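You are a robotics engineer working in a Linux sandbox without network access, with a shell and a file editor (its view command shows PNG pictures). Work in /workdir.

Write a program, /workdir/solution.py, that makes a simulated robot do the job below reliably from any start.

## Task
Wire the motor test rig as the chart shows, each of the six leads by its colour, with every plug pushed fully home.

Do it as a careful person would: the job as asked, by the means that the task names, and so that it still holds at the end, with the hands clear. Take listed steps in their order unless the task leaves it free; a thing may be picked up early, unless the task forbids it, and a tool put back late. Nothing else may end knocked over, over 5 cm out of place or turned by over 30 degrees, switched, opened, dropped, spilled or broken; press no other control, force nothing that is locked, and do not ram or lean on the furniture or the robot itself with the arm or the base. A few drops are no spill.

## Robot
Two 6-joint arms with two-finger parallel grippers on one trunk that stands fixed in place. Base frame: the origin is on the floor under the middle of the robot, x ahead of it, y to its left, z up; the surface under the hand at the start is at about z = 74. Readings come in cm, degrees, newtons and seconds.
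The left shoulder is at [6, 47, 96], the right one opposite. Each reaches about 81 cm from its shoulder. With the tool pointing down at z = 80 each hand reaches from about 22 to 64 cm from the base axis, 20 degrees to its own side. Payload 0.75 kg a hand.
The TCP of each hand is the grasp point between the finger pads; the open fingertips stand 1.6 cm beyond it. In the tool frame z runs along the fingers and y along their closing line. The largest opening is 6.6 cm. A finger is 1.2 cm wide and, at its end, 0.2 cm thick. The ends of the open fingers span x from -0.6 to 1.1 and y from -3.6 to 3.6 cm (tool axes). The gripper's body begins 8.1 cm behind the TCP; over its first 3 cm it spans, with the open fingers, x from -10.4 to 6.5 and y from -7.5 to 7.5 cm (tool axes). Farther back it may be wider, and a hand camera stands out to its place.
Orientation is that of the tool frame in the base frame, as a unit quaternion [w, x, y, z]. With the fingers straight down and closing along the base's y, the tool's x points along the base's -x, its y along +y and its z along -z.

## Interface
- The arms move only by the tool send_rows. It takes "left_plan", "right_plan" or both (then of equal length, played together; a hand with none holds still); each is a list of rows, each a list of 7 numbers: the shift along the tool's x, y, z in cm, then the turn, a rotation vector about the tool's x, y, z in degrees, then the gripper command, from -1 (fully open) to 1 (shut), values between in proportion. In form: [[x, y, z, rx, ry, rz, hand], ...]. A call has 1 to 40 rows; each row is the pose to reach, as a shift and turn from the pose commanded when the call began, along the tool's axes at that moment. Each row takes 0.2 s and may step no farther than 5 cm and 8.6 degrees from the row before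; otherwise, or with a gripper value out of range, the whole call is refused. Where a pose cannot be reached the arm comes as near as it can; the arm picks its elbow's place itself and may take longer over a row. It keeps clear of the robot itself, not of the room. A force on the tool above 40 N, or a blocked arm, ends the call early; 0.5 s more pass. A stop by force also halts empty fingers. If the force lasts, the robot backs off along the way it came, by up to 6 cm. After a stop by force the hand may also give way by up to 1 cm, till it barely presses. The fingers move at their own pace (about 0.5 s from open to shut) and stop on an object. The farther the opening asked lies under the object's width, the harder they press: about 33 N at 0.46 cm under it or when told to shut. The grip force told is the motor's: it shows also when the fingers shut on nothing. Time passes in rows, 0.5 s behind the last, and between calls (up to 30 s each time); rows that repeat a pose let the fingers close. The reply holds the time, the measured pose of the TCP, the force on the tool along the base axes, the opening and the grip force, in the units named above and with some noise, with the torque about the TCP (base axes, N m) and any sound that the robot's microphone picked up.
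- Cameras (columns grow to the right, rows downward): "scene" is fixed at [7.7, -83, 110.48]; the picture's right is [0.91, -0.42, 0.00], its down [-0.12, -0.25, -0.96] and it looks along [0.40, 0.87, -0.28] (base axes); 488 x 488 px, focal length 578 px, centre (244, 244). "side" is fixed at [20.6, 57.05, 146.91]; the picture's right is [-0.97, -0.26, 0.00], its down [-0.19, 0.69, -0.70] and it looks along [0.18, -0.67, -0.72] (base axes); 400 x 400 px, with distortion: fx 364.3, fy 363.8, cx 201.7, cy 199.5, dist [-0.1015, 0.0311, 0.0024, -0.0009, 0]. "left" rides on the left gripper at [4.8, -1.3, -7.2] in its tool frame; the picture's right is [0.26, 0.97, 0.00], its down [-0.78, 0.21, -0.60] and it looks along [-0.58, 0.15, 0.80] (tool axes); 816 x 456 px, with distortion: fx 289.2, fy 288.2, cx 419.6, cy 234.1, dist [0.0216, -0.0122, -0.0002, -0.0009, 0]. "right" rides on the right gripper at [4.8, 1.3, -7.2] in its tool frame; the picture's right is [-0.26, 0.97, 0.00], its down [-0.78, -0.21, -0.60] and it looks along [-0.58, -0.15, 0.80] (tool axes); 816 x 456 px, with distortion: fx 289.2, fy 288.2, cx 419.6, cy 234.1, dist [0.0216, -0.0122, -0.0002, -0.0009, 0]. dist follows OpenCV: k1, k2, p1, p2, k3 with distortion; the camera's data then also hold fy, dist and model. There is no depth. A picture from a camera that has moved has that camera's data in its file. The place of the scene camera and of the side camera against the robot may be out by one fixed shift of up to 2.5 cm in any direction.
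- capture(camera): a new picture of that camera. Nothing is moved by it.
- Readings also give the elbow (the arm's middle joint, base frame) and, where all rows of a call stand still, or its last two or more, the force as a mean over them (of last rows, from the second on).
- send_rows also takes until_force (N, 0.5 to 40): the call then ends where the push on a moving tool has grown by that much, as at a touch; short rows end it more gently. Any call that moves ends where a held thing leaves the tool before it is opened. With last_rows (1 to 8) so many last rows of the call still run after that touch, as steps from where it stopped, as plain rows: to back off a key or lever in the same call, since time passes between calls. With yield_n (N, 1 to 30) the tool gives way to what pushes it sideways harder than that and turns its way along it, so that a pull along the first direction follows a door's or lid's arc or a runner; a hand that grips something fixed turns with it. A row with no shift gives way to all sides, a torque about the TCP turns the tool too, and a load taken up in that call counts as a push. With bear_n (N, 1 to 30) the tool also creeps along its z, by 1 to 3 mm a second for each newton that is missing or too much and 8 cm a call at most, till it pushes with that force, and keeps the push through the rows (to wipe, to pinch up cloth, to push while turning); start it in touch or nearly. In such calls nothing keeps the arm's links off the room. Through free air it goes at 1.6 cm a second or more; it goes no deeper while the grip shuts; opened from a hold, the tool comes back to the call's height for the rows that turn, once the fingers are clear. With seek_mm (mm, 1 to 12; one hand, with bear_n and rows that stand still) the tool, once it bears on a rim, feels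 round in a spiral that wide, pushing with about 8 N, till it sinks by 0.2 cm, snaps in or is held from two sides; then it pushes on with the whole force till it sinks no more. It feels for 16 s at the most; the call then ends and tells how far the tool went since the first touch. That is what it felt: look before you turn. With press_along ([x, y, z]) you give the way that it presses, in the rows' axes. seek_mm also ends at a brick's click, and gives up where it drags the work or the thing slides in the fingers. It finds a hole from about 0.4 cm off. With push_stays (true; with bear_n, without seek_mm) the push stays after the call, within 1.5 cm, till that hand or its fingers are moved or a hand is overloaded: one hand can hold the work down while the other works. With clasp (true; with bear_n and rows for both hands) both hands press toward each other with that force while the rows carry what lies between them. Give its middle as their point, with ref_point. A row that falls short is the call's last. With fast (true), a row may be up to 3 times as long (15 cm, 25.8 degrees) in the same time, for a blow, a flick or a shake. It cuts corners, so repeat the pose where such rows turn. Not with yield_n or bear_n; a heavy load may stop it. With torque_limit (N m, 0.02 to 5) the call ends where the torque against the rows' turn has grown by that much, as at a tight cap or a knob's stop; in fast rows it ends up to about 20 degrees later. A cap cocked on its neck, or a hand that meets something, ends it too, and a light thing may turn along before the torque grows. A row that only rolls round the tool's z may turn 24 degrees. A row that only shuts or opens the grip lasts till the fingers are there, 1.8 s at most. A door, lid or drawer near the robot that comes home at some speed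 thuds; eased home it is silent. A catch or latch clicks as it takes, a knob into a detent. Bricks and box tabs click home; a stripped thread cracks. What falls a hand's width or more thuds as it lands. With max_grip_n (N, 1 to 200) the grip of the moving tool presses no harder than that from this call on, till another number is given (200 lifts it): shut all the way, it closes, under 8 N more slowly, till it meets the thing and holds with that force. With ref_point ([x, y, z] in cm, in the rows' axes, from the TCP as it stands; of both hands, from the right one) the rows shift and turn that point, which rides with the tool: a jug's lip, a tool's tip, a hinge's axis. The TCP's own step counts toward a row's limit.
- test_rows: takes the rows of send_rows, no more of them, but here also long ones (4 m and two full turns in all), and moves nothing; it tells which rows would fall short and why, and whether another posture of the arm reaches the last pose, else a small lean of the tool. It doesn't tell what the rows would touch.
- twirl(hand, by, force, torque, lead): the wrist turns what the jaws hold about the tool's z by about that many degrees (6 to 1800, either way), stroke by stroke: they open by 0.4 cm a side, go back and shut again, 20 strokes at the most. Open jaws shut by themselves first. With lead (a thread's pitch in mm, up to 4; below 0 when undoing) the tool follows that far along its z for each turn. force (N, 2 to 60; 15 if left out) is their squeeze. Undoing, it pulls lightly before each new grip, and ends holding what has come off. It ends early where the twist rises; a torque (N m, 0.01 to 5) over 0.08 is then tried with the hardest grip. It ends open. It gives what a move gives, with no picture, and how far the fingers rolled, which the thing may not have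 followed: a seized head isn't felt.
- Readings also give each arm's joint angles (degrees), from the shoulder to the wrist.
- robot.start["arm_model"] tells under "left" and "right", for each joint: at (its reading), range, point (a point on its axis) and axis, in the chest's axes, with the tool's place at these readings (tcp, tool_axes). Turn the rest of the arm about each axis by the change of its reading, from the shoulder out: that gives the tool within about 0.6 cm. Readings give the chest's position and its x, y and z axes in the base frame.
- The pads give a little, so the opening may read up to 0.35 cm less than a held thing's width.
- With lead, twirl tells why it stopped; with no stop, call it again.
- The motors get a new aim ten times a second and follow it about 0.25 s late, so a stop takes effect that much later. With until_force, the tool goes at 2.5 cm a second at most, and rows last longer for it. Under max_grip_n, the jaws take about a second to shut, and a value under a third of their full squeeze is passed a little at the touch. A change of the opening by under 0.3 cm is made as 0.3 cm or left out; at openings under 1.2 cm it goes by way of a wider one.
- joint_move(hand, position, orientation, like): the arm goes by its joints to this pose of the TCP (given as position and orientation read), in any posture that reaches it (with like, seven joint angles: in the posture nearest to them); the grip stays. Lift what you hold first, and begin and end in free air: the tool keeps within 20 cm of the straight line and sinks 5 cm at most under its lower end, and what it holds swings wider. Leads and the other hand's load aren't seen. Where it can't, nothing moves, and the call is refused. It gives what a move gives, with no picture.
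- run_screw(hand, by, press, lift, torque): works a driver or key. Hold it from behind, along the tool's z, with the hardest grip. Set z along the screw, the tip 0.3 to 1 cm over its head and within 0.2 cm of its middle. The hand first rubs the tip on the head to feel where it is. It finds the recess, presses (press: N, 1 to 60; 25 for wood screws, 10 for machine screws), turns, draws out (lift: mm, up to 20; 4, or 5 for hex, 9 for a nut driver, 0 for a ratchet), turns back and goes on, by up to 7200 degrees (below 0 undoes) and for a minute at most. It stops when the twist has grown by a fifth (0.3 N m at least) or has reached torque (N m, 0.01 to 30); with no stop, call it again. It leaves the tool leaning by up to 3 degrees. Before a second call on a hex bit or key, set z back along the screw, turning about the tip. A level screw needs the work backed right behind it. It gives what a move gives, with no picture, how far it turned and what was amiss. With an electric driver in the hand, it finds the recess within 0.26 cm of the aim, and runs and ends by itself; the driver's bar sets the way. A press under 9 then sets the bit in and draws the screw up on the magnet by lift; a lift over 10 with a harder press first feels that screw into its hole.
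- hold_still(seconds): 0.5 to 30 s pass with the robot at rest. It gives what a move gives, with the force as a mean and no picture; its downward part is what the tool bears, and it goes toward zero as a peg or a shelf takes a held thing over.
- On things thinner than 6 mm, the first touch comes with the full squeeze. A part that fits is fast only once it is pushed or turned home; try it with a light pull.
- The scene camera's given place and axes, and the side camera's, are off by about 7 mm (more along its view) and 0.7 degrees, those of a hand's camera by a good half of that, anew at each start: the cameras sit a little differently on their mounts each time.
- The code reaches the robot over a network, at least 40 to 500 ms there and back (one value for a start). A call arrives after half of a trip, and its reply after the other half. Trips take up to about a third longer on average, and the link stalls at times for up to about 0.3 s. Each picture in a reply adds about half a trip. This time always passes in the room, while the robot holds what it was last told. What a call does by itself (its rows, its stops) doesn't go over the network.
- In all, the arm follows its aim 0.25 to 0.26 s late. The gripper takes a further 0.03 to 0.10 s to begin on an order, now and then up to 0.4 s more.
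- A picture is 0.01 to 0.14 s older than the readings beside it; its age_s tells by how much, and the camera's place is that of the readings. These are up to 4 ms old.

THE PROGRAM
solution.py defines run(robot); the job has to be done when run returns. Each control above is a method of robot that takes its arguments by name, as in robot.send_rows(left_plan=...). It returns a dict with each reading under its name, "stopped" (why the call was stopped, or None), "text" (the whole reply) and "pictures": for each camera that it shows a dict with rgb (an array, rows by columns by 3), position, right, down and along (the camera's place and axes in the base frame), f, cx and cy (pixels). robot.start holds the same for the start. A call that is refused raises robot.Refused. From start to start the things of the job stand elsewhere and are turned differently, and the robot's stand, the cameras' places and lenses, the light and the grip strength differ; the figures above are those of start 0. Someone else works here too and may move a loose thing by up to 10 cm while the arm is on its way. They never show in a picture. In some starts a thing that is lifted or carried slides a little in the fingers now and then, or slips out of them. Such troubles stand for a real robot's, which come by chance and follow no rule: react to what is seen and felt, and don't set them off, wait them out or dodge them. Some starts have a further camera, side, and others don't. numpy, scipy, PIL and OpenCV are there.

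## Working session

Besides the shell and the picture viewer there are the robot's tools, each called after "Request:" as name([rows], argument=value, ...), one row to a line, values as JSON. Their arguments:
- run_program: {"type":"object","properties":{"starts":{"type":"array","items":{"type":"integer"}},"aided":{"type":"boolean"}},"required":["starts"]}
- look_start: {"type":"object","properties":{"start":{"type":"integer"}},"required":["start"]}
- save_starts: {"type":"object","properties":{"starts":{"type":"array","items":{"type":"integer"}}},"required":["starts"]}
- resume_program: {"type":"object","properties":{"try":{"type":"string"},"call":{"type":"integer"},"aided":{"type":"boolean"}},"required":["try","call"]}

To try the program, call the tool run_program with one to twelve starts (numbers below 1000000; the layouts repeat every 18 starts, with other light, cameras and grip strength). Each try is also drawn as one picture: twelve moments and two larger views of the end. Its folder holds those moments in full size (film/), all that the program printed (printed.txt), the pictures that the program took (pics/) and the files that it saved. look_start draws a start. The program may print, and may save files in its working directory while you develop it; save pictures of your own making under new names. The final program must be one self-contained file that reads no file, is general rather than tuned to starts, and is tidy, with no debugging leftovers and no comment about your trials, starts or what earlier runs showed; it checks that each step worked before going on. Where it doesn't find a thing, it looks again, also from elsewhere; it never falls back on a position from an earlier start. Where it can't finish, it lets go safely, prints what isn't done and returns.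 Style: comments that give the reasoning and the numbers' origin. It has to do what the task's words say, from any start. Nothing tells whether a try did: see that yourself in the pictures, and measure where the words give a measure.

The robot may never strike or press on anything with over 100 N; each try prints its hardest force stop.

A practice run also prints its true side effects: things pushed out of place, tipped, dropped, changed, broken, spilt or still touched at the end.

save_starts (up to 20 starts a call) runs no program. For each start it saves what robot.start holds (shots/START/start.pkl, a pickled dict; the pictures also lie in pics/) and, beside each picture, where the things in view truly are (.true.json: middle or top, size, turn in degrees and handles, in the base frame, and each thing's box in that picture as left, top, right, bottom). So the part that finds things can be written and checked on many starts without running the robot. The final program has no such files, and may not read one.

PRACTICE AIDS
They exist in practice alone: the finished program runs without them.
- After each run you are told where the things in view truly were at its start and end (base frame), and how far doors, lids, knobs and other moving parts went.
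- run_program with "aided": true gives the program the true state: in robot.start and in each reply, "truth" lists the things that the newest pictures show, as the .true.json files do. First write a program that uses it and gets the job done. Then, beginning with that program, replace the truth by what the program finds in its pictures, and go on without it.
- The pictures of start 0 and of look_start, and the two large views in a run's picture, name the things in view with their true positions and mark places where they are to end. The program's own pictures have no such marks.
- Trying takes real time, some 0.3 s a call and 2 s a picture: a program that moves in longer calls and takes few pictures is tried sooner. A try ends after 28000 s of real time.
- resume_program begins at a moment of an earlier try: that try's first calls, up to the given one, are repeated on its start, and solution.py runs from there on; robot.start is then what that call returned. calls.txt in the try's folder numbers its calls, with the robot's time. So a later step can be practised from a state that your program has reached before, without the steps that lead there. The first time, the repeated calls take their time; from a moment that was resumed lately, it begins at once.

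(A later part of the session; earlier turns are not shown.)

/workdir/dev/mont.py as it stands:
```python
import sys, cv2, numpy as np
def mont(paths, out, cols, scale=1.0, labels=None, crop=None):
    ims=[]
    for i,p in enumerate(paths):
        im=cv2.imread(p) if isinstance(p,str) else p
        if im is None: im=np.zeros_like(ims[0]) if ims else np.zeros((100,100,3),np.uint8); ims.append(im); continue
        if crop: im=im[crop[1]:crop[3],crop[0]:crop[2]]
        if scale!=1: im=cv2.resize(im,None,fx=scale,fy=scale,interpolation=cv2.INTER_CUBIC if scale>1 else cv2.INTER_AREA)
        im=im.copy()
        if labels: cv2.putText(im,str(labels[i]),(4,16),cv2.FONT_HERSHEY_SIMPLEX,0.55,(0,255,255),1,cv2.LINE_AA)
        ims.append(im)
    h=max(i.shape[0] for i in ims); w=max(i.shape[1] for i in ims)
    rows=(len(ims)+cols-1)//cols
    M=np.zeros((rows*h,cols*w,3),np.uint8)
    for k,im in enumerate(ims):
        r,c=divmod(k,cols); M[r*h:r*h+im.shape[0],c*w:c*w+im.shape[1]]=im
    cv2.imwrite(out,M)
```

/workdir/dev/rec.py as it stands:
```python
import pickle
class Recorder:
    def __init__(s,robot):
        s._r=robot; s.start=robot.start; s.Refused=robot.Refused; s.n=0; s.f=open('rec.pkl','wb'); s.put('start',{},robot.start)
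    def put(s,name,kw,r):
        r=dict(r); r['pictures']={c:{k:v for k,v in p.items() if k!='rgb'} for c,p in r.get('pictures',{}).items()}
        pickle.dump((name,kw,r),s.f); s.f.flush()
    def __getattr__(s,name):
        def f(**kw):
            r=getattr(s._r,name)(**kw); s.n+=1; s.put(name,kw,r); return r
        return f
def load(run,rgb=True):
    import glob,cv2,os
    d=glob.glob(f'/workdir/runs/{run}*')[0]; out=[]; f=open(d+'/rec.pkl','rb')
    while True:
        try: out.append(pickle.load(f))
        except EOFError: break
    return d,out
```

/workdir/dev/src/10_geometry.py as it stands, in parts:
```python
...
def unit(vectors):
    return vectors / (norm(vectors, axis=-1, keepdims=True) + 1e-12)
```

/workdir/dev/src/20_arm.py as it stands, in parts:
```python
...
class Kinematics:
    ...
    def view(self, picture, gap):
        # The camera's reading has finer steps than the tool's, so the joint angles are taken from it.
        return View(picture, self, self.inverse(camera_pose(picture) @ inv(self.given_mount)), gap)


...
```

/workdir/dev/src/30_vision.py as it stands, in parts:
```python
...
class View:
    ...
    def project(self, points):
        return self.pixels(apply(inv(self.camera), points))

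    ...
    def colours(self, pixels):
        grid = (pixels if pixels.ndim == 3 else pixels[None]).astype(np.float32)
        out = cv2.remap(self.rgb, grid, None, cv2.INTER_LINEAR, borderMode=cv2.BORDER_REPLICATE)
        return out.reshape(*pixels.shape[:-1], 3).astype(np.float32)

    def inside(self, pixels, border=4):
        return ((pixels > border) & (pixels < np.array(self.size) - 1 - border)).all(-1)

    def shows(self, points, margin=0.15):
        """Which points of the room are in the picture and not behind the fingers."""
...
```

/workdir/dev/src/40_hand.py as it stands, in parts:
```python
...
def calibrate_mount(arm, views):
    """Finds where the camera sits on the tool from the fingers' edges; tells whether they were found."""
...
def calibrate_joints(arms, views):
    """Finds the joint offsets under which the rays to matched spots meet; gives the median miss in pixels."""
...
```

Request:
run_program(starts=[9,10,11,12,13,14,15,16,17])

```text
start 9: the program ran to its end; ended at 59 s after 47 calls; force stops 0; side effects: none; picture: runs/009_start9/film.png
truly, at the start (base frame, cm): red lead middle [30.3, -0.3, 74.3]; red plug middle [41.8, 3.0, 74.6], turned -88.0 degrees; red plug middle [42.1, -2.6, 74.6], turned -88.0 degrees; green lead middle [29.2, 9.6, 74.3]; green plug middle [38.5, 17.0, 74.6], turned -65.0 degrees; green plug middle [40.9, 12.0, 74.6], turned -65.0 degrees; blue lead middle [40.0, -13.6, 74.3]; blue plug middle [50.0, -7.0, 74.6], turned -70.0 degrees; blue plug middle [51.9, -12.2, 74.6], turned -70.0 degrees; yellow lead middle [32.9, -23.4, 74.3]; yellow plug middle [44.5, -19.3, 74.6], turned -84.0 degrees; yellow plug middle [45.1, -24.9, 74.6], turned -84.0 degrees; white lead middle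 [37.5, -36.0, 74.3]; white plug middle [47.5, -32.5, 74.6], turned -64.0 degrees; white plug middle [49.9, -37.5, 74.6], turned -64.0 degrees; black lead middle [26.7, -41.0, 74.2]
truly, at the end (base frame, cm): red lead middle [30.3, -0.3, 74.3]; red plug middle [41.8, 3.0, 74.6], turned -88.0 degrees; red plug middle [42.1, -2.6, 74.6], turned -88.0 degrees; green lead middle [29.2, 9.6, 74.3]; green plug middle [38.5, 17.0, 74.6], turned -65.0 degrees; green plug middle [40.9, 12.0, 74.6], turned -65.0 degrees; blue lead middle [40.0, -13.6, 74.3]; blue plug middle [50.0, -7.0, 74.6], turned -70.0 degrees; blue plug middle [51.9, -12.2, 74.6], turned -70.0 degrees; yellow lead middle [32.9, -23.4, 74.3]; yellow plug middle [44.5, -19.3, 74.6], turned -84.0 degrees; yellow plug middle [45.1, -24.9, 74.6], turned -84.0 degrees; white lead middle [37.5, -36.0, 74.3]; white plug middle [47.5, -32.5, 74.6], turned -64.0 degrees; white plug middle [49.9, -37.5, 74.6], turned -64.0 degrees; black lead middle [26.7, -41.0, 74.2]

start 10: the program ran to its end; ended at 65 s after 47 calls; force stops 0; side effects: none; picture: runs/009_start10/film.png
truly, at the start (base frame, cm): red lead middle [32.8, 29.0, 74.3]; red plug middle [44.1, 25.0, 74.6], turned -123.0 degrees; red plug middle [41.0, 20.3, 74.6], turned -123.0 degrees; green lead middle [32.5, 39.9, 74.3]; green plug middle [43.9, 36.2, 74.6], turned -121.0 degrees; green plug middle [41.0, 31.5, 74.6], turned -121.0 degrees; blue lead middle [29.0, 7.4, 74.3]; blue plug middle [39.4, 13.4, 74.6], turned -73.0 degrees; blue plug middle [41.0, 8.1, 74.6], turned -73.0 degrees; yellow lead middle [30.9, -1.7, 74.3]; yellow plug middle [41.9, 3.8, 74.6], turned -76.0 degrees; yellow plug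 middle [43.2, -1.6, 74.6], turned -76.0 degrees; white lead middle [26.8, -14.5, 74.3]; white plug middle [37.4, -8.9, 74.6], turned -76.0 degrees; white plug middle [38.8, -14.4, 74.6], turned -76.0 degrees; black lead middle [33.4, -23.2, 74.3]
truly, at the end (base frame, cm): red lead middle [32.8, 29.0, 74.3]; red plug middle [44.1, 25.0, 74.6], turned -123.0 degrees; red plug middle [41.0, 20.3, 74.6], turned -123.0 degrees; green lead middle [32.5, 39.9, 74.3]; green plug middle [43.9, 36.2, 74.6], turned -121.0 degrees; green plug middle [41.0, 31.5, 74.6], turned -121.0 degrees; blue lead middle [29.0, 7.4, 74.3]; blue plug middle [39.4, 13.4, 74.6], turned -73.0 degrees; blue plug middle [41.0, 8.1, 74.6], turned -73.0 degrees; yellow lead middle [30.9, -1.7, 74.3]; yellow plug middle [41.9, 3.8, 74.6], turned -76.0 degrees; yellow plug middle [43.2, -1.6, 74.6], turned -76.0 degrees; white lead middle [26.8, -14.5, 74.3]; white plug middle [37.4, -8.9, 74.6], turned -76.0 degrees; white plug middle [38.8, -14.4, 74.6], turned -76.0 degrees; black lead middle [33.4, -23.2, 74.3]

start 11: the program ran to its end; ended at 62 s after 47 calls; force stops 0; side effects: none; picture: runs/009_start11/film.png
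truly, at the start (base frame, cm): red lead middle [31.3, 3.7, 74.3]; red plug middle [39.1, 12.8, 74.6], turned -54.0 degrees; red plug middle [42.4, 8.3, 74.6], turned -56.0 degrees; green lead middle [27.7, 18.0, 74.3]; green plug middle [36.6, 26.0, 74.6], turned -61.0 degrees; green plug middle [39.3, 21.1, 74.6], turned -61.0 degrees; blue lead middle [27.2, -5.3, 74.5]; blue plug middle [38.1, 0.9, 74.6], turned -69.0 degrees; blue plug middle [37.9, -3.4, 74.6], turned -61.0 degrees; yellow lead middle [35.0, -8.1, 74.3]; yellow plug middle [47.0, -7.4, 74.6], turned -104.0 degrees; yellow plug middle [46.3, -13.0, 74.6], turned -102.0 degrees; white lead middle [28.9, -24.2, 74.3]; white plug middle [40.5, -21.0, 74.6], turned -88.0 degrees; white plug middle [40.7, -26.6, 74.6], turned -88.0 degrees; black lead middle [28.4, -36.3, 74.3]
truly, at the end (base frame, cm): red lead middle [31.3, 3.7, 74.3]; red plug middle [39.1, 12.8, 74.6], turned -54.0 degrees; red plug middle [42.4, 8.3, 74.6], turned -56.0 degrees; green lead middle [27.7, 18.0, 74.3]; green plug middle [36.6, 26.0, 74.6], turned -61.0 degrees; green plug middle [39.3, 21.1, 74.6], turned -61.0 degrees; blue lead middle [27.2, -5.3, 74.5]; blue plug middle [38.1, 0.9, 74.6], turned -69.0 degrees; blue plug middle [37.9, -3.4, 74.6], turned -61.0 degrees; yellow lead middle [35.0, -8.1, 74.3]; yellow plug middle [47.0, -7.4, 74.6], turned -104.0 degrees; yellow plug middle [46.3, -13.0, 74.6], turned -102.0 degrees; white lead middle [28.9, -24.2, 74.3]; white plug middle [40.5, -21.0, 74.6], turned -88.0 degrees; white plug middle [40.7, -26.6, 74.6], turned -88.0 degrees; black lead middle [28.4, -36.3, 74.3]

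start 12: the program ran to its end; ended at 72 s after 47 calls; force stops 0; side effects: none; picture: runs/009_start12/film.png
truly, at the start (base frame, cm): red lead middle [29.4, 17.6, 74.3]; red plug middle [41.3, 18.6, 74.6], turned -99.0 degrees; red plug middle [40.5, 13.0, 74.6], turned -99.0 degrees; green lead middle [33.7, 39.5, 74.3]; green plug middle [45.2, 36.1, 74.6], turned -120.0 degrees; green plug middle [42.4, 31.3, 74.6], turned -120.0 degrees; blue lead middle [29.6, 6.4, 74.3]; blue plug middle [41.4, 8.4, 74.6], turned -94.0 degrees; blue plug middle [41.0, 2.8, 74.6], turned -94.0 degrees; yellow lead middle [30.8, -6.6, 74.3]; yellow plug middle [42.4, -2.8, 74.6], turned -83.0 degrees; yellow plug middle [42.9, -8.0, 74.6], turned -93.0 degrees; white lead middle [27.5, -12.1, 74.4]; white plug middle [39.2, -12.3, 74.6], turned -107.0 degrees; white plug middle [38.2, -18.1, 74.6], turned -110.0 degrees; black lead middle [33.8, -34.8, 74.3]
truly, at the end (base frame, cm): red lead middle [29.4, 17.6, 74.3]; red plug middle [41.3, 18.6, 74.6], turned -99.0 degrees; red plug middle [40.5, 13.0, 74.6], turned -99.0 degrees; green lead middle [33.7, 39.5, 74.3]; green plug middle [45.2, 36.1, 74.6], turned -120.0 degrees; green plug middle [42.4, 31.3, 74.6], turned -120.0 degrees; blue lead middle [29.6, 6.4, 74.3]; blue plug middle [41.4, 8.4, 74.6], turned -94.0 degrees; blue plug middle [41.0, 2.8, 74.6], turned -94.0 degrees; yellow lead middle [30.8, -6.6, 74.3]; yellow plug middle [42.4, -2.8, 74.6], turned -83.0 degrees; yellow plug middle [42.9, -8.0, 74.6], turned -93.0 degrees; white lead middle [27.5, -12.1, 74.4]; white plug middle [39.2, -12.3, 74.6], turned -107.0 degrees; white plug middle [38.2, -18.1, 74.6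], turned -110.0 degrees; black lead middle [33.8, -34.8, 74.3]

start 13: the program ran to its end; ended at 72 s after 47 calls; force stops 0; side effects: none; picture: runs/009_start13/film.png
truly, at the start (base frame, cm): red lead middle [29.0, 1.4, 74.3]; red plug middle [38.1, 9.2, 74.6], turned -63.0 degrees; red plug middle [40.7, 4.2, 74.6], turned -63.0 degrees; green lead middle [39.1, 14.0, 74.3]; green plug middle [47.7, 22.0, 74.6], turned -56.0 degrees; green plug middle [50.8, 17.4, 74.6], turned -56.0 degrees; blue lead middle [36.4, 1.7, 74.7]; blue plug middle [48.1, -0.2, 74.6], turned -113.0 degrees; blue plug middle [45.9, -5.4, 74.6], turned -113.0 degrees; yellow lead middle [37.6, -11.9, 74.3]; yellow plug middle [49.6, -9.5, 74.6], turned -92.0 degrees; yellow plug middle [49.4, -15.1, 74.6], turned -92.0 degrees; white lead middle [36.6, -31.4, 74.3]; white plug middle [47.1, -25.6, 74.6], turned -75.0 degrees; white plug middle [48.6, -31.0, 74.6], turned -75.0 degrees; black lead middle [33.1, -45.0, 74.3]
truly, at the end (base frame, cm): red lead middle [29.0, 1.4, 74.3]; red plug middle [38.1, 9.2, 74.6], turned -63.0 degrees; red plug middle [40.7, 4.2, 74.6], turned -63.0 degrees; green lead middle [39.1, 14.0, 74.3]; green plug middle [47.7, 22.0, 74.6], turned -56.0 degrees; green plug middle [50.8, 17.4, 74.6], turned -56.0 degrees; blue lead middle [36.4, 1.7, 74.7]; blue plug middle [48.1, -0.2, 74.6], turned -113.0 degrees; blue plug middle [45.9, -5.4, 74.6], turned -113.0 degrees; yellow lead middle [37.6, -11.9, 74.3]; yellow plug middle [49.6, -9.5, 74.6], turned -92.0 degrees; yellow plug middle [49.4, -15.1, 74.6], turned -92.0 degrees; white lead middle [36.6, -31.4, 74.3]; white plug middle [47.1, -25.6, 74.6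], turned -75.0 degrees; white plug middle [48.6, -31.0, 74.6], turned -75.0 degrees; black lead middle [33.1, -45.0, 74.3]

start 14: the program ran to its end; ended at 65 s after 47 calls; force stops 0; side effects: none; picture: runs/009_start14/film.png
truly, at the start (base frame, cm): red lead middle [26.7, 5.4, 74.3]; red plug middle [38.0, 9.4, 74.6], turned -82.0 degrees; red plug middle [38.5, 3.8, 74.6], turned -83.0 degrees; green lead middle [32.8, 23.3, 74.3]; green plug middle [44.0, 19.2, 74.6], turned -123.0 degrees; green plug middle [41.0, 14.6, 74.6], turned -123.0 degrees; blue lead middle [31.8, 0.9, 74.3]; blue plug middle [43.6, -0.2, 74.6], turned -105.0 degrees; blue plug middle [42.4, -4.9, 74.6], turned -109.0 degrees; yellow lead middle [32.1, -25.5, 74.3]; yellow plug middle [43.2, -20.4, 74.6], turned -78.0 degrees; yellow plug middle [44.3, -26.0, 74.6], turned -79.0 degrees; white lead middle [27.1, -30.1, 74.4]; white plug middle [37.7, -25.0, 74.6], turned -80.0 degrees; white plug middle [39.3, -30.5, 74.6], turned -77.0 degrees; black lead middle [29.5, -38.5, 74.3]
truly, at the end (base frame, cm): red lead middle [26.7, 5.4, 74.3]; red plug middle [38.0, 9.4, 74.6], turned -82.0 degrees; red plug middle [38.5, 3.8, 74.6], turned -83.0 degrees; green lead middle [32.8, 23.3, 74.3]; green plug middle [44.0, 19.2, 74.6], turned -123.0 degrees; green plug middle [41.0, 14.6, 74.6], turned -123.0 degrees; blue lead middle [31.8, 0.9, 74.3]; blue plug middle [43.6, -0.2, 74.6], turned -105.0 degrees; blue plug middle [42.4, -4.9, 74.6], turned -109.0 degrees; yellow lead middle [32.1, -25.5, 74.3]; yellow plug middle [43.2, -20.4, 74.6], turned -78.0 degrees; yellow plug middle [44.3, -26.0, 74.6], turned -79.0 degrees; white lead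 middle [27.1, -30.1, 74.4]; white plug middle [37.7, -25.0, 74.6], turned -80.0 degrees; white plug middle [39.3, -30.5, 74.6], turned -77.0 degrees; black lead middle [29.5, -38.5, 74.3]

start 15: the program ran to its end; ended at 76 s after 47 calls; force stops 0; side effects: none; picture: runs/009_start15/film.png
truly, at the start (base frame, cm): red lead middle [36.8, 7.9, 74.3]; red plug middle [48.7, 9.2, 74.6], turned -97.0 degrees; red plug middle [48.0, 3.7, 74.6], turned -97.0 degrees; green lead middle [29.9, 23.8, 74.3]; green plug middle [41.8, 22.6, 74.6], turned -109.0 degrees; green plug middle [40.0, 17.3, 74.6], turned -109.0 degrees; blue lead middle [31.7, -1.8, 74.4]; blue plug middle [43.4, -4.2, 74.6], turned -115.0 degrees; blue plug middle [41.1, -9.2, 74.6], turned -115.0 degrees; yellow lead middle [38.5, -7.2, 74.3]; yellow plug middle [50.8, -7.9, 74.6], turned -107.0 degrees; yellow plug middle [49.2, -13.3, 74.6], turned -107.0 degrees; white lead middle [39.2, -29.8, 74.3]; white plug middle [49.0, -22.9, 74.6], turned -68.0 degrees; white plug middle [51.1, -28.0, 74.6], turned -68.0 degrees; black lead middle [34.6, -43.6, 74.3]
truly, at the end (base frame, cm): red lead middle [36.8, 7.9, 74.3]; red plug middle [48.7, 9.2, 74.6], turned -97.0 degrees; red plug middle [48.0, 3.7, 74.6], turned -97.0 degrees; green lead middle [29.9, 23.8, 74.3]; green plug middle [41.8, 22.6, 74.6], turned -109.0 degrees; green plug middle [40.0, 17.3, 74.6], turned -109.0 degrees; blue lead middle [31.7, -1.8, 74.4]; blue plug middle [43.4, -4.2, 74.6], turned -115.0 degrees; blue plug middle [41.1, -9.2, 74.6], turned -115.0 degrees; yellow lead middle [38.5, -7.2, 74.3]; yellow plug middle [50.8, -7.9, 74.6], turned -107.0 degrees; yellow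 plug middle [49.2, -13.3, 74.6], turned -107.0 degrees; white lead middle [39.2, -29.8, 74.3]; white plug middle [49.0, -22.9, 74.6], turned -68.0 degrees; white plug middle [51.1, -28.0, 74.6], turned -68.0 degrees; black lead middle [34.6, -43.6, 74.3]

start 16: the program ran to its end; ended at 70 s after 47 calls; force stops 0; side effects: none; picture: runs/009_start16/film.png
truly, at the start (base frame, cm): red lead middle [33.4, 6.8, 74.3]; red plug middle [45.0, 9.6, 74.6], turned -90.0 degrees; red plug middle [45.0, 4.0, 74.6], turned -90.0 degrees; green lead middle [29.0, 15.1, 74.3]; green plug middle [40.5, 18.5, 74.6], turned -87.0 degrees; green plug middle [40.8, 12.9, 74.6], turned -87.0 degrees; blue lead middle [30.2, -5.0, 74.3]; blue plug middle [42.0, -3.0, 74.6], turned -94.0 degrees; blue plug middle [41.6, -8.6, 74.6], turned -94.0 degrees; yellow lead middle [27.7, -17.6, 74.4]; yellow plug middle [39.0, -12.7, 74.6], turned -78.0 degrees; yellow plug middle [39.8, -18.3, 74.7], turned -81.0 degrees; white lead middle [29.5, -21.6, 74.3]; white plug middle [41.7, -22.8, 74.6], turned -109.0 degrees; white plug middle [39.4, -28.1, 74.6], turned -105.0 degrees; black lead middle [32.0, -38.7, 74.3]
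truly, at the end (base frame, cm): red lead middle [33.4, 6.8, 74.3]; red plug middle [45.0, 9.6, 74.6], turned -90.0 degrees; red plug middle [45.0, 4.0, 74.6], turned -90.0 degrees; green lead middle [29.0, 15.1, 74.3]; green plug middle [40.5, 18.5, 74.6], turned -87.0 degrees; green plug middle [40.8, 12.9, 74.6], turned -87.0 degrees; blue lead middle [30.2, -5.0, 74.3]; blue plug middle [42.0, -3.0, 74.6], turned -94.0 degrees; blue plug middle [41.6, -8.6, 74.6], turned -94.0 degrees; yellow lead middle [27.7, -17.6, 74.4]; yellow plug middle [39.0, -12.7, 74.6], turned -78.0 degrees; yellow plug middle [39.8, -18.3, 74.7], turned -81.0 degrees; white lead middle [29.5, -21.6, 74.3]; white plug middle [41.7, -22.8, 74.6], turned -109.0 degrees; white plug middle [39.4, -28.1, 74.6], turned -105.0 degrees; black lead middle [32.0, -38.7, 74.3]

start 17: the program ran to its end; ended at 74 s after 47 calls; force stops 0; side effects: none; picture: runs/009_start17/film.png
truly, at the start (base frame, cm): red lead middle [26.9, 12.5, 74.3]; red plug middle [38.9, 12.0, 74.6], turned -105.0 degrees; red plug middle [37.4, 6.6, 74.6], turned -107.0 degrees; green lead middle [26.7, 24.9, 74.3]; green plug middle [38.7, 23.8, 74.6], turned -109.0 degrees; green plug middle [36.9, 18.5, 74.6], turned -109.0 degrees; blue lead middle [33.5, 5.7, 74.3]; blue plug middle [45.1, 8.4, 74.6], turned -90.0 degrees; blue plug middle [45.1, 2.8, 74.6], turned -90.0 degrees; yellow lead middle [34.5, -16.0, 74.3]; yellow plug middle [46.6, -14.1, 74.6], turned -95.0 degrees; yellow plug middle [46.1, -19.7, 74.6], turned -95.0 degrees; white lead middle [28.4, -30.9, 74.3]; white plug middle [39.3, -25.9, 74.6], turned -79.0 degrees; white plug middle [40.4, -31.4,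 74.6], turned -79.0 degrees; black lead middle [31.7, -44.0, 74.3]
truly, at the end (base frame, cm): red lead middle [26.9, 12.5, 74.3]; red plug middle [38.9, 12.0, 74.6], turned -105.0 degrees; red plug middle [37.4, 6.6, 74.6], turned -107.0 degrees; green lead middle [26.7, 24.9, 74.3]; green plug middle [38.7, 23.8, 74.6], turned -109.0 degrees; green plug middle [36.9, 18.5, 74.6], turned -109.0 degrees; blue lead middle [33.5, 5.7, 74.3]; blue plug middle [45.1, 8.4, 74.6], turned -90.0 degrees; blue plug middle [45.1, 2.8, 74.6], turned -90.0 degrees; yellow lead middle [34.5, -16.0, 74.3]; yellow plug middle [46.6, -14.1, 74.6], turned -95.0 degrees; yellow plug middle [46.1, -19.7, 74.6], turned -95.0 degrees; white lead middle [28.4, -30.9, 74.3]; white plug middle [39.3, -25.9, 74.6], turned -79.0 degrees; white plug middle [40.4, -31.4, 74.6], turned -79.0 degrees; black lead middle [31.7, -44.0, 74.3]
```

```bash
cd /workdir/dev; export OMP_NUM_THREADS=1; cat >> rec.py <<'E'
def views_of(run,arms_cls,cal=None):
    """all captured views of a run: (call number, view)"""
    import cv2,glob
    d,L=load(run); start=L[0][2]
    arms={h:arms_cls(h,start) for h in ('left','right')}
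    if cal:
        for h,(o,m) in cal.items(): arms[h].offsets=o; arms[h].mount=arms[h].seen_mount=m
    V=[]; last=start
    for n,(name,kw,r) in enumerate(L):
        if name=='capture':
            h=kw['camera']; p=dict(r['pictures'][h]); p['rgb']=cv2.imread(f'{d}/pics/{n+1:03d}_{h}.png')[...,::-1]
            v=arms[h].view(p,last[h+'_finger_gap']); v.call=n; V.append(v)
        elif 'left_position' in r: last=r
    return arms,V
E
cat > sv0.py <<'E'
from lib import *
import rec,sys,time,os
def survey(s):
    run=f'00{8 if s<9 else 9}_start{s}/'; f=f'/workdir/dev/cache/cal{s}.pkl'
    return rec.views_of(run,Kinematics,pickle.load(open(f,'rb')) if os.path.exists(f) else None)
if __name__=='__main__':
  for s in map(int,sys.argv[1:]):
    arms,V=survey(s); t=time.time()
    ok=[calibrate_mount(a,[v for v in V if v.arm is a][:4]) for a in arms.values()]; t1=time.time()
    m=calibrate_joints(list(arms.values()),V)
    print(s,ok,round(m,2),round(t1-t,1),round(time.time()-t1,1),*[a.offsets for a in arms.values()])
    pickle.dump({h:(a.offsets,a.mount) for h,a in arms.items()},open(f'cache/cal{s}.pkl','wb'))
E
mkdir -p cache; ls ../runs/008_start0/pics | head -12; (python sv0.py 0 1 2 3 4 5 6 7 8 > /tmp/a.txt &  python sv0.py 9 10 11 12 13 14 15 16 17 > /tmp/b.txt; wait); cat /tmp/a.txt /tmp/b.txt; python -c "
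import pickle,numpy as np
for s in (0,9): print([v[0].round(2) for v in pickle.load(open(f'cal{s}.pkl','rb')).values()])"
```

```text
000_left.json
000_left.png
000_right.json
000_right.png
000_scene.json
000_scene.png
000_side.json
000_side.png
003_left.json
003_left.png
006_left.json
006_left.png
[array([ 0.37,  0.47, -0.18, -3.53,  1.56, -4.52]), array([ 2.42,  0.72, -0.7 , -3.91, -2.37, -3.63])]
[array([-0.1 , -0.2 ,  0.26,  0.71, -0.83,  4.03]), array([-0.49, -0.18,  0.12,  0.78,  0.14,  0.59])]Traceback (most recent call last):
  File "/workdir/dev/sv0.py", line 8, in <module>
    arms,V=survey(s); t=time.time()
           ~~~~~~^^^
  File "/workdir/dev/sv0.py", line 5, in survey
    return rec.views_of(run,Kinematics,pickle.load(open(f,'rb')) if os.path.exists(f) else None)
           ~~~~~~~~~~~~^^^^^^^^^^^^^^^^^^^^^^^^^^^^^^^^^^^^^^^^^^^^^^^^^^^^^^^^^^^^^^^^^^^^^^^^^
  File "/workdir/dev/rec.py", line 22, in views_of
    d,L=load(run); start=L[0][2]
        ~~~~^^^^^
  File "/workdir/dev/rec.py", line 14, in load
    d=glob.glob(f'/workdir/runs/{run}*')[0]; out=[]; f=open(d+'/rec.pkl','rb')
                                                       ~~~~^^^^^^^^^^^^^^^^^^^
FileNotFoundError: [Errno 2] No such file or directory: '/workdir/runs/008_start0/film/rec.pkl'
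Traceback (most recent call last):
  File "/workdir/dev/sv0.py", line 8, in <module>
    arms,V=survey(s); t=time.time()
           ~~~~~~^^^
  File "/workdir/dev/sv0.py", line 5, in survey
    return rec.views_of(run,Kinematics,pickle.load(open(f,'rb')) if os.path.exists(f) else None)
           ~~~~~~~~~~~~^^^^^^^^^^^^^^^^^^^^^^^^^^^^^^^^^^^^^^^^^^^^^^^^^^^^^^^^^^^^^^^^^^^^^^^^^
  File "/workdir/dev/rec.py", line 22, in views_of
    d,L=load(run); start=L[0][2]
        ~~~~^^^^^
  File "/workdir/dev/rec.py", line 14, in load
    d=glob.glob(f'/workdir/runs/{run}*')[0]; out=[]; f=open(d+'/rec.pkl','rb')
                                                       ~~~~^^^^^^^^^^^^^^^^^^^
FileNotFoundError: [Errno 2] No such file or directory: '/workdir/runs/009_start9/film/rec.pkl'
```

```bash
cd /workdir/dev; export OMP_NUM_THREADS=1; ls ../runs/008_start0/pics | grep png | tr '\n' ' '; python - <<'E'
s=open('rec.py').read()
s=s.replace("d=glob.glob(f'/workdir/runs/{run}*')[0];","d=f'/workdir/runs/{run}' if '_' in run else glob.glob(f'/workdir/runs/{run}*')[0];")
s=s.replace("V=[]; last=start","V=[]; last=start; files=iter(picfiles(d))").replace("cv2.imread(f'{d}/pics/{n+1:03d}_{h}.png')","cv2.imread(next(files))")
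s+='''def picfiles(d):
    import glob,os
    return [f for k,f in sorted((int(os.path.basename(f).split('_')[0]),f) for f in glob.glob(d+'/pics/*.png')) if k>0]
'''
open('rec.py','w').write(s)
E
(python sv0.py 0 1 2 3 4 5 6 7 8 > /tmp/a.txt &  python sv0.py 9 10 11 12 13 14 15 16 17 > /tmp/b.txt; wait); cat /tmp/a.txt /tmp/b.txt
```

```text
000_left.png 000_right.png 000_scene.png 000_side.png 003_left.png 006_left.png 009_left.png 011_left.png 013_left.png 016_left.png 018_left.png 021_left.png 023_left.png 026_left.png 028_left.png 032_right.png 034_right.png 037_right.png 039_right.png 041_right.png 044_right.png 046_right.png 049_right.png 051_right.png 054_right.png 056_right.png 0 [True, True] 0.29 0.7 5.9 [ 0.34  0.43 -0.24 -3.54  1.62 -4.56] [ 2.44  0.51 -0.56 -3.92 -2.4  -3.67]
1 [True, True] 0.29 0.8 5.6 [ 1.32  0.32 -0.03 -3.47 -0.35  1.01] [ 1.1   0.29 -0.08 -3.26  0.11  1.1 ]
2 [True, True] 0.28 0.7 4.8 [-1.13 -0.37  0.17  2.65  0.05 -1.16] [-0.16 -0.25  0.05  0.59 -0.66 -4.93]
3 [True, True] 0.27 0.7 3.6 [-1.08  0.33 -0.35  1.91  0.29  2.36] [ 1.02  0.16 -0.18 -2.1  -1.64  0.97]
4 [True, True] 0.25 0.6 4.2 [-0.04  0.01  0.04  0.64 -1.63  0.8 ] [-0.73 -0.31  0.3   0.68  0.06  3.11]
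5 [True, True] 0.31 0.7 5.6 [-1.02 -0.04 -0.2   2.04  0.3  -2.47] [ 0.44 -0.2   0.1  -0.36 -1.72  1.49]
6 [True, True] 0.31 0.8 5.0 [-0.22  0.06 -0.45  1.22  0.35 -0.4 ] [ 0.15  0.13 -0.31 -0.97  0.9   0.29]
7 [True, True] 0.32 1.0 7.1 [ 0.72  0.47 -0.12 -2.24  0.6  -3.12] [ 0.01  0.17 -0.13  0.68  0.37 -0.11]
8 [True, True] 0.29 1.0 6.2 [ 1.2  -0.08  0.3  -1.59 -2.    6.79] [-0.11  0.07 -0.22 -0.99  1.74  1.05]
9 [True, True] 0.26 0.7 4.4 [-0.09 -0.38  0.55  0.76 -0.92  4.02] [-0.34 -0.34  0.3   0.82  0.07  0.68]
10 [True, True] 0.32 0.8 5.0 [-0.91 -0.3   0.06  1.98  1.31  1.31] [-1.52 -0.42  0.06  4.57  1.41  2.34]
11 [True, True] 0.31 0.8 5.3 [ 1.24  0.16  0.35 -1.78 -2.48  3.63] [-3.41  0.2   0.16  7.45  2.05 -1.7 ]
12 [True, True] 0.29 0.7 4.6 [-1.07 -0.39  0.31  2.41  0.48 -1.29] [ 0.96  0.14 -0.14 -2.1  -0.67 -1.88]
13 [True, True] 0.29 0.6 4.1 [-0.19  0.71  0.04  0.45  1.73  0.18] [ 0.55  0.48  0.3  -1.22  1.04 -0.53]
14 [True, True] 0.3 0.7 3.5 [-0.06  0.2  -0.36 -0.06  2.14  5.27] [-0.38 -0.41  0.82  1.27  0.29 -0.89]
15 [True, True] 0.24 0.8 4.9 [-0.43 -0.09  0.11  2.   -1.91 -0.85] [ 0.09 -0.07  0.14 -1.22 -0.53 -0.9 ]
16 [True, True] 0.28 1.0 6.4 [-0.22  0.29  0.2   2.01  0.19  0.17] [-0.91  0.43  0.48  1.71  1.52 -4.03]
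17 [True, True] 0.33 1.1 6.2 [-0.17  0.33  0.13 -0.61 -0.37  1.83] [-0.23  0.47 -0.01  1.88 -1.86  2.01]
```

```bash
cd /workdir/dev; export OMP_NUM_THREADS=1; cat > om0.py <<'E'
from sv0 import *
import warnings; warnings.simplefilter('ignore')
def top(V,z,step=0.2):
    xs,ys=np.arange(70,18,-step),np.arange(50,-62,-step)
    P=np.stack([*np.meshgrid(xs,ys,indexing='ij'),np.full((len(xs),len(ys)),z)],-1); F=P.reshape(-1,3); acc=[]
    for v in V:
        d=F-v.camera[:3,3]; ok=(unit(d)[:,2]<-0.45)&v.inside(v.project(F)); ok[ok]=v.shows(F[ok])
        c=v.colours(v.project(F).reshape(*P.shape[:2],2)).reshape(-1,3); c[~ok]=np.nan; acc.append(c)
    return np.nan_to_num(np.nanmedian(acc,0)).reshape(P.shape)
ims=[]
for s in map(int,sys.argv[2:]):
    arms,V=survey(s); im=top(V,74.4); ims.append((255*(im/255)**0.7).astype(np.uint8)[...,::-1])
mont(ims,sys.argv[1],3,labels=sys.argv[2:])
E
(python om0.py ../v/a.png 0 1 2 3 4 5 6 7 8 &  python om0.py ../v/b.png 9 10 11 12 13 14 15 16 17; wait)
```

```text
(no output)
```

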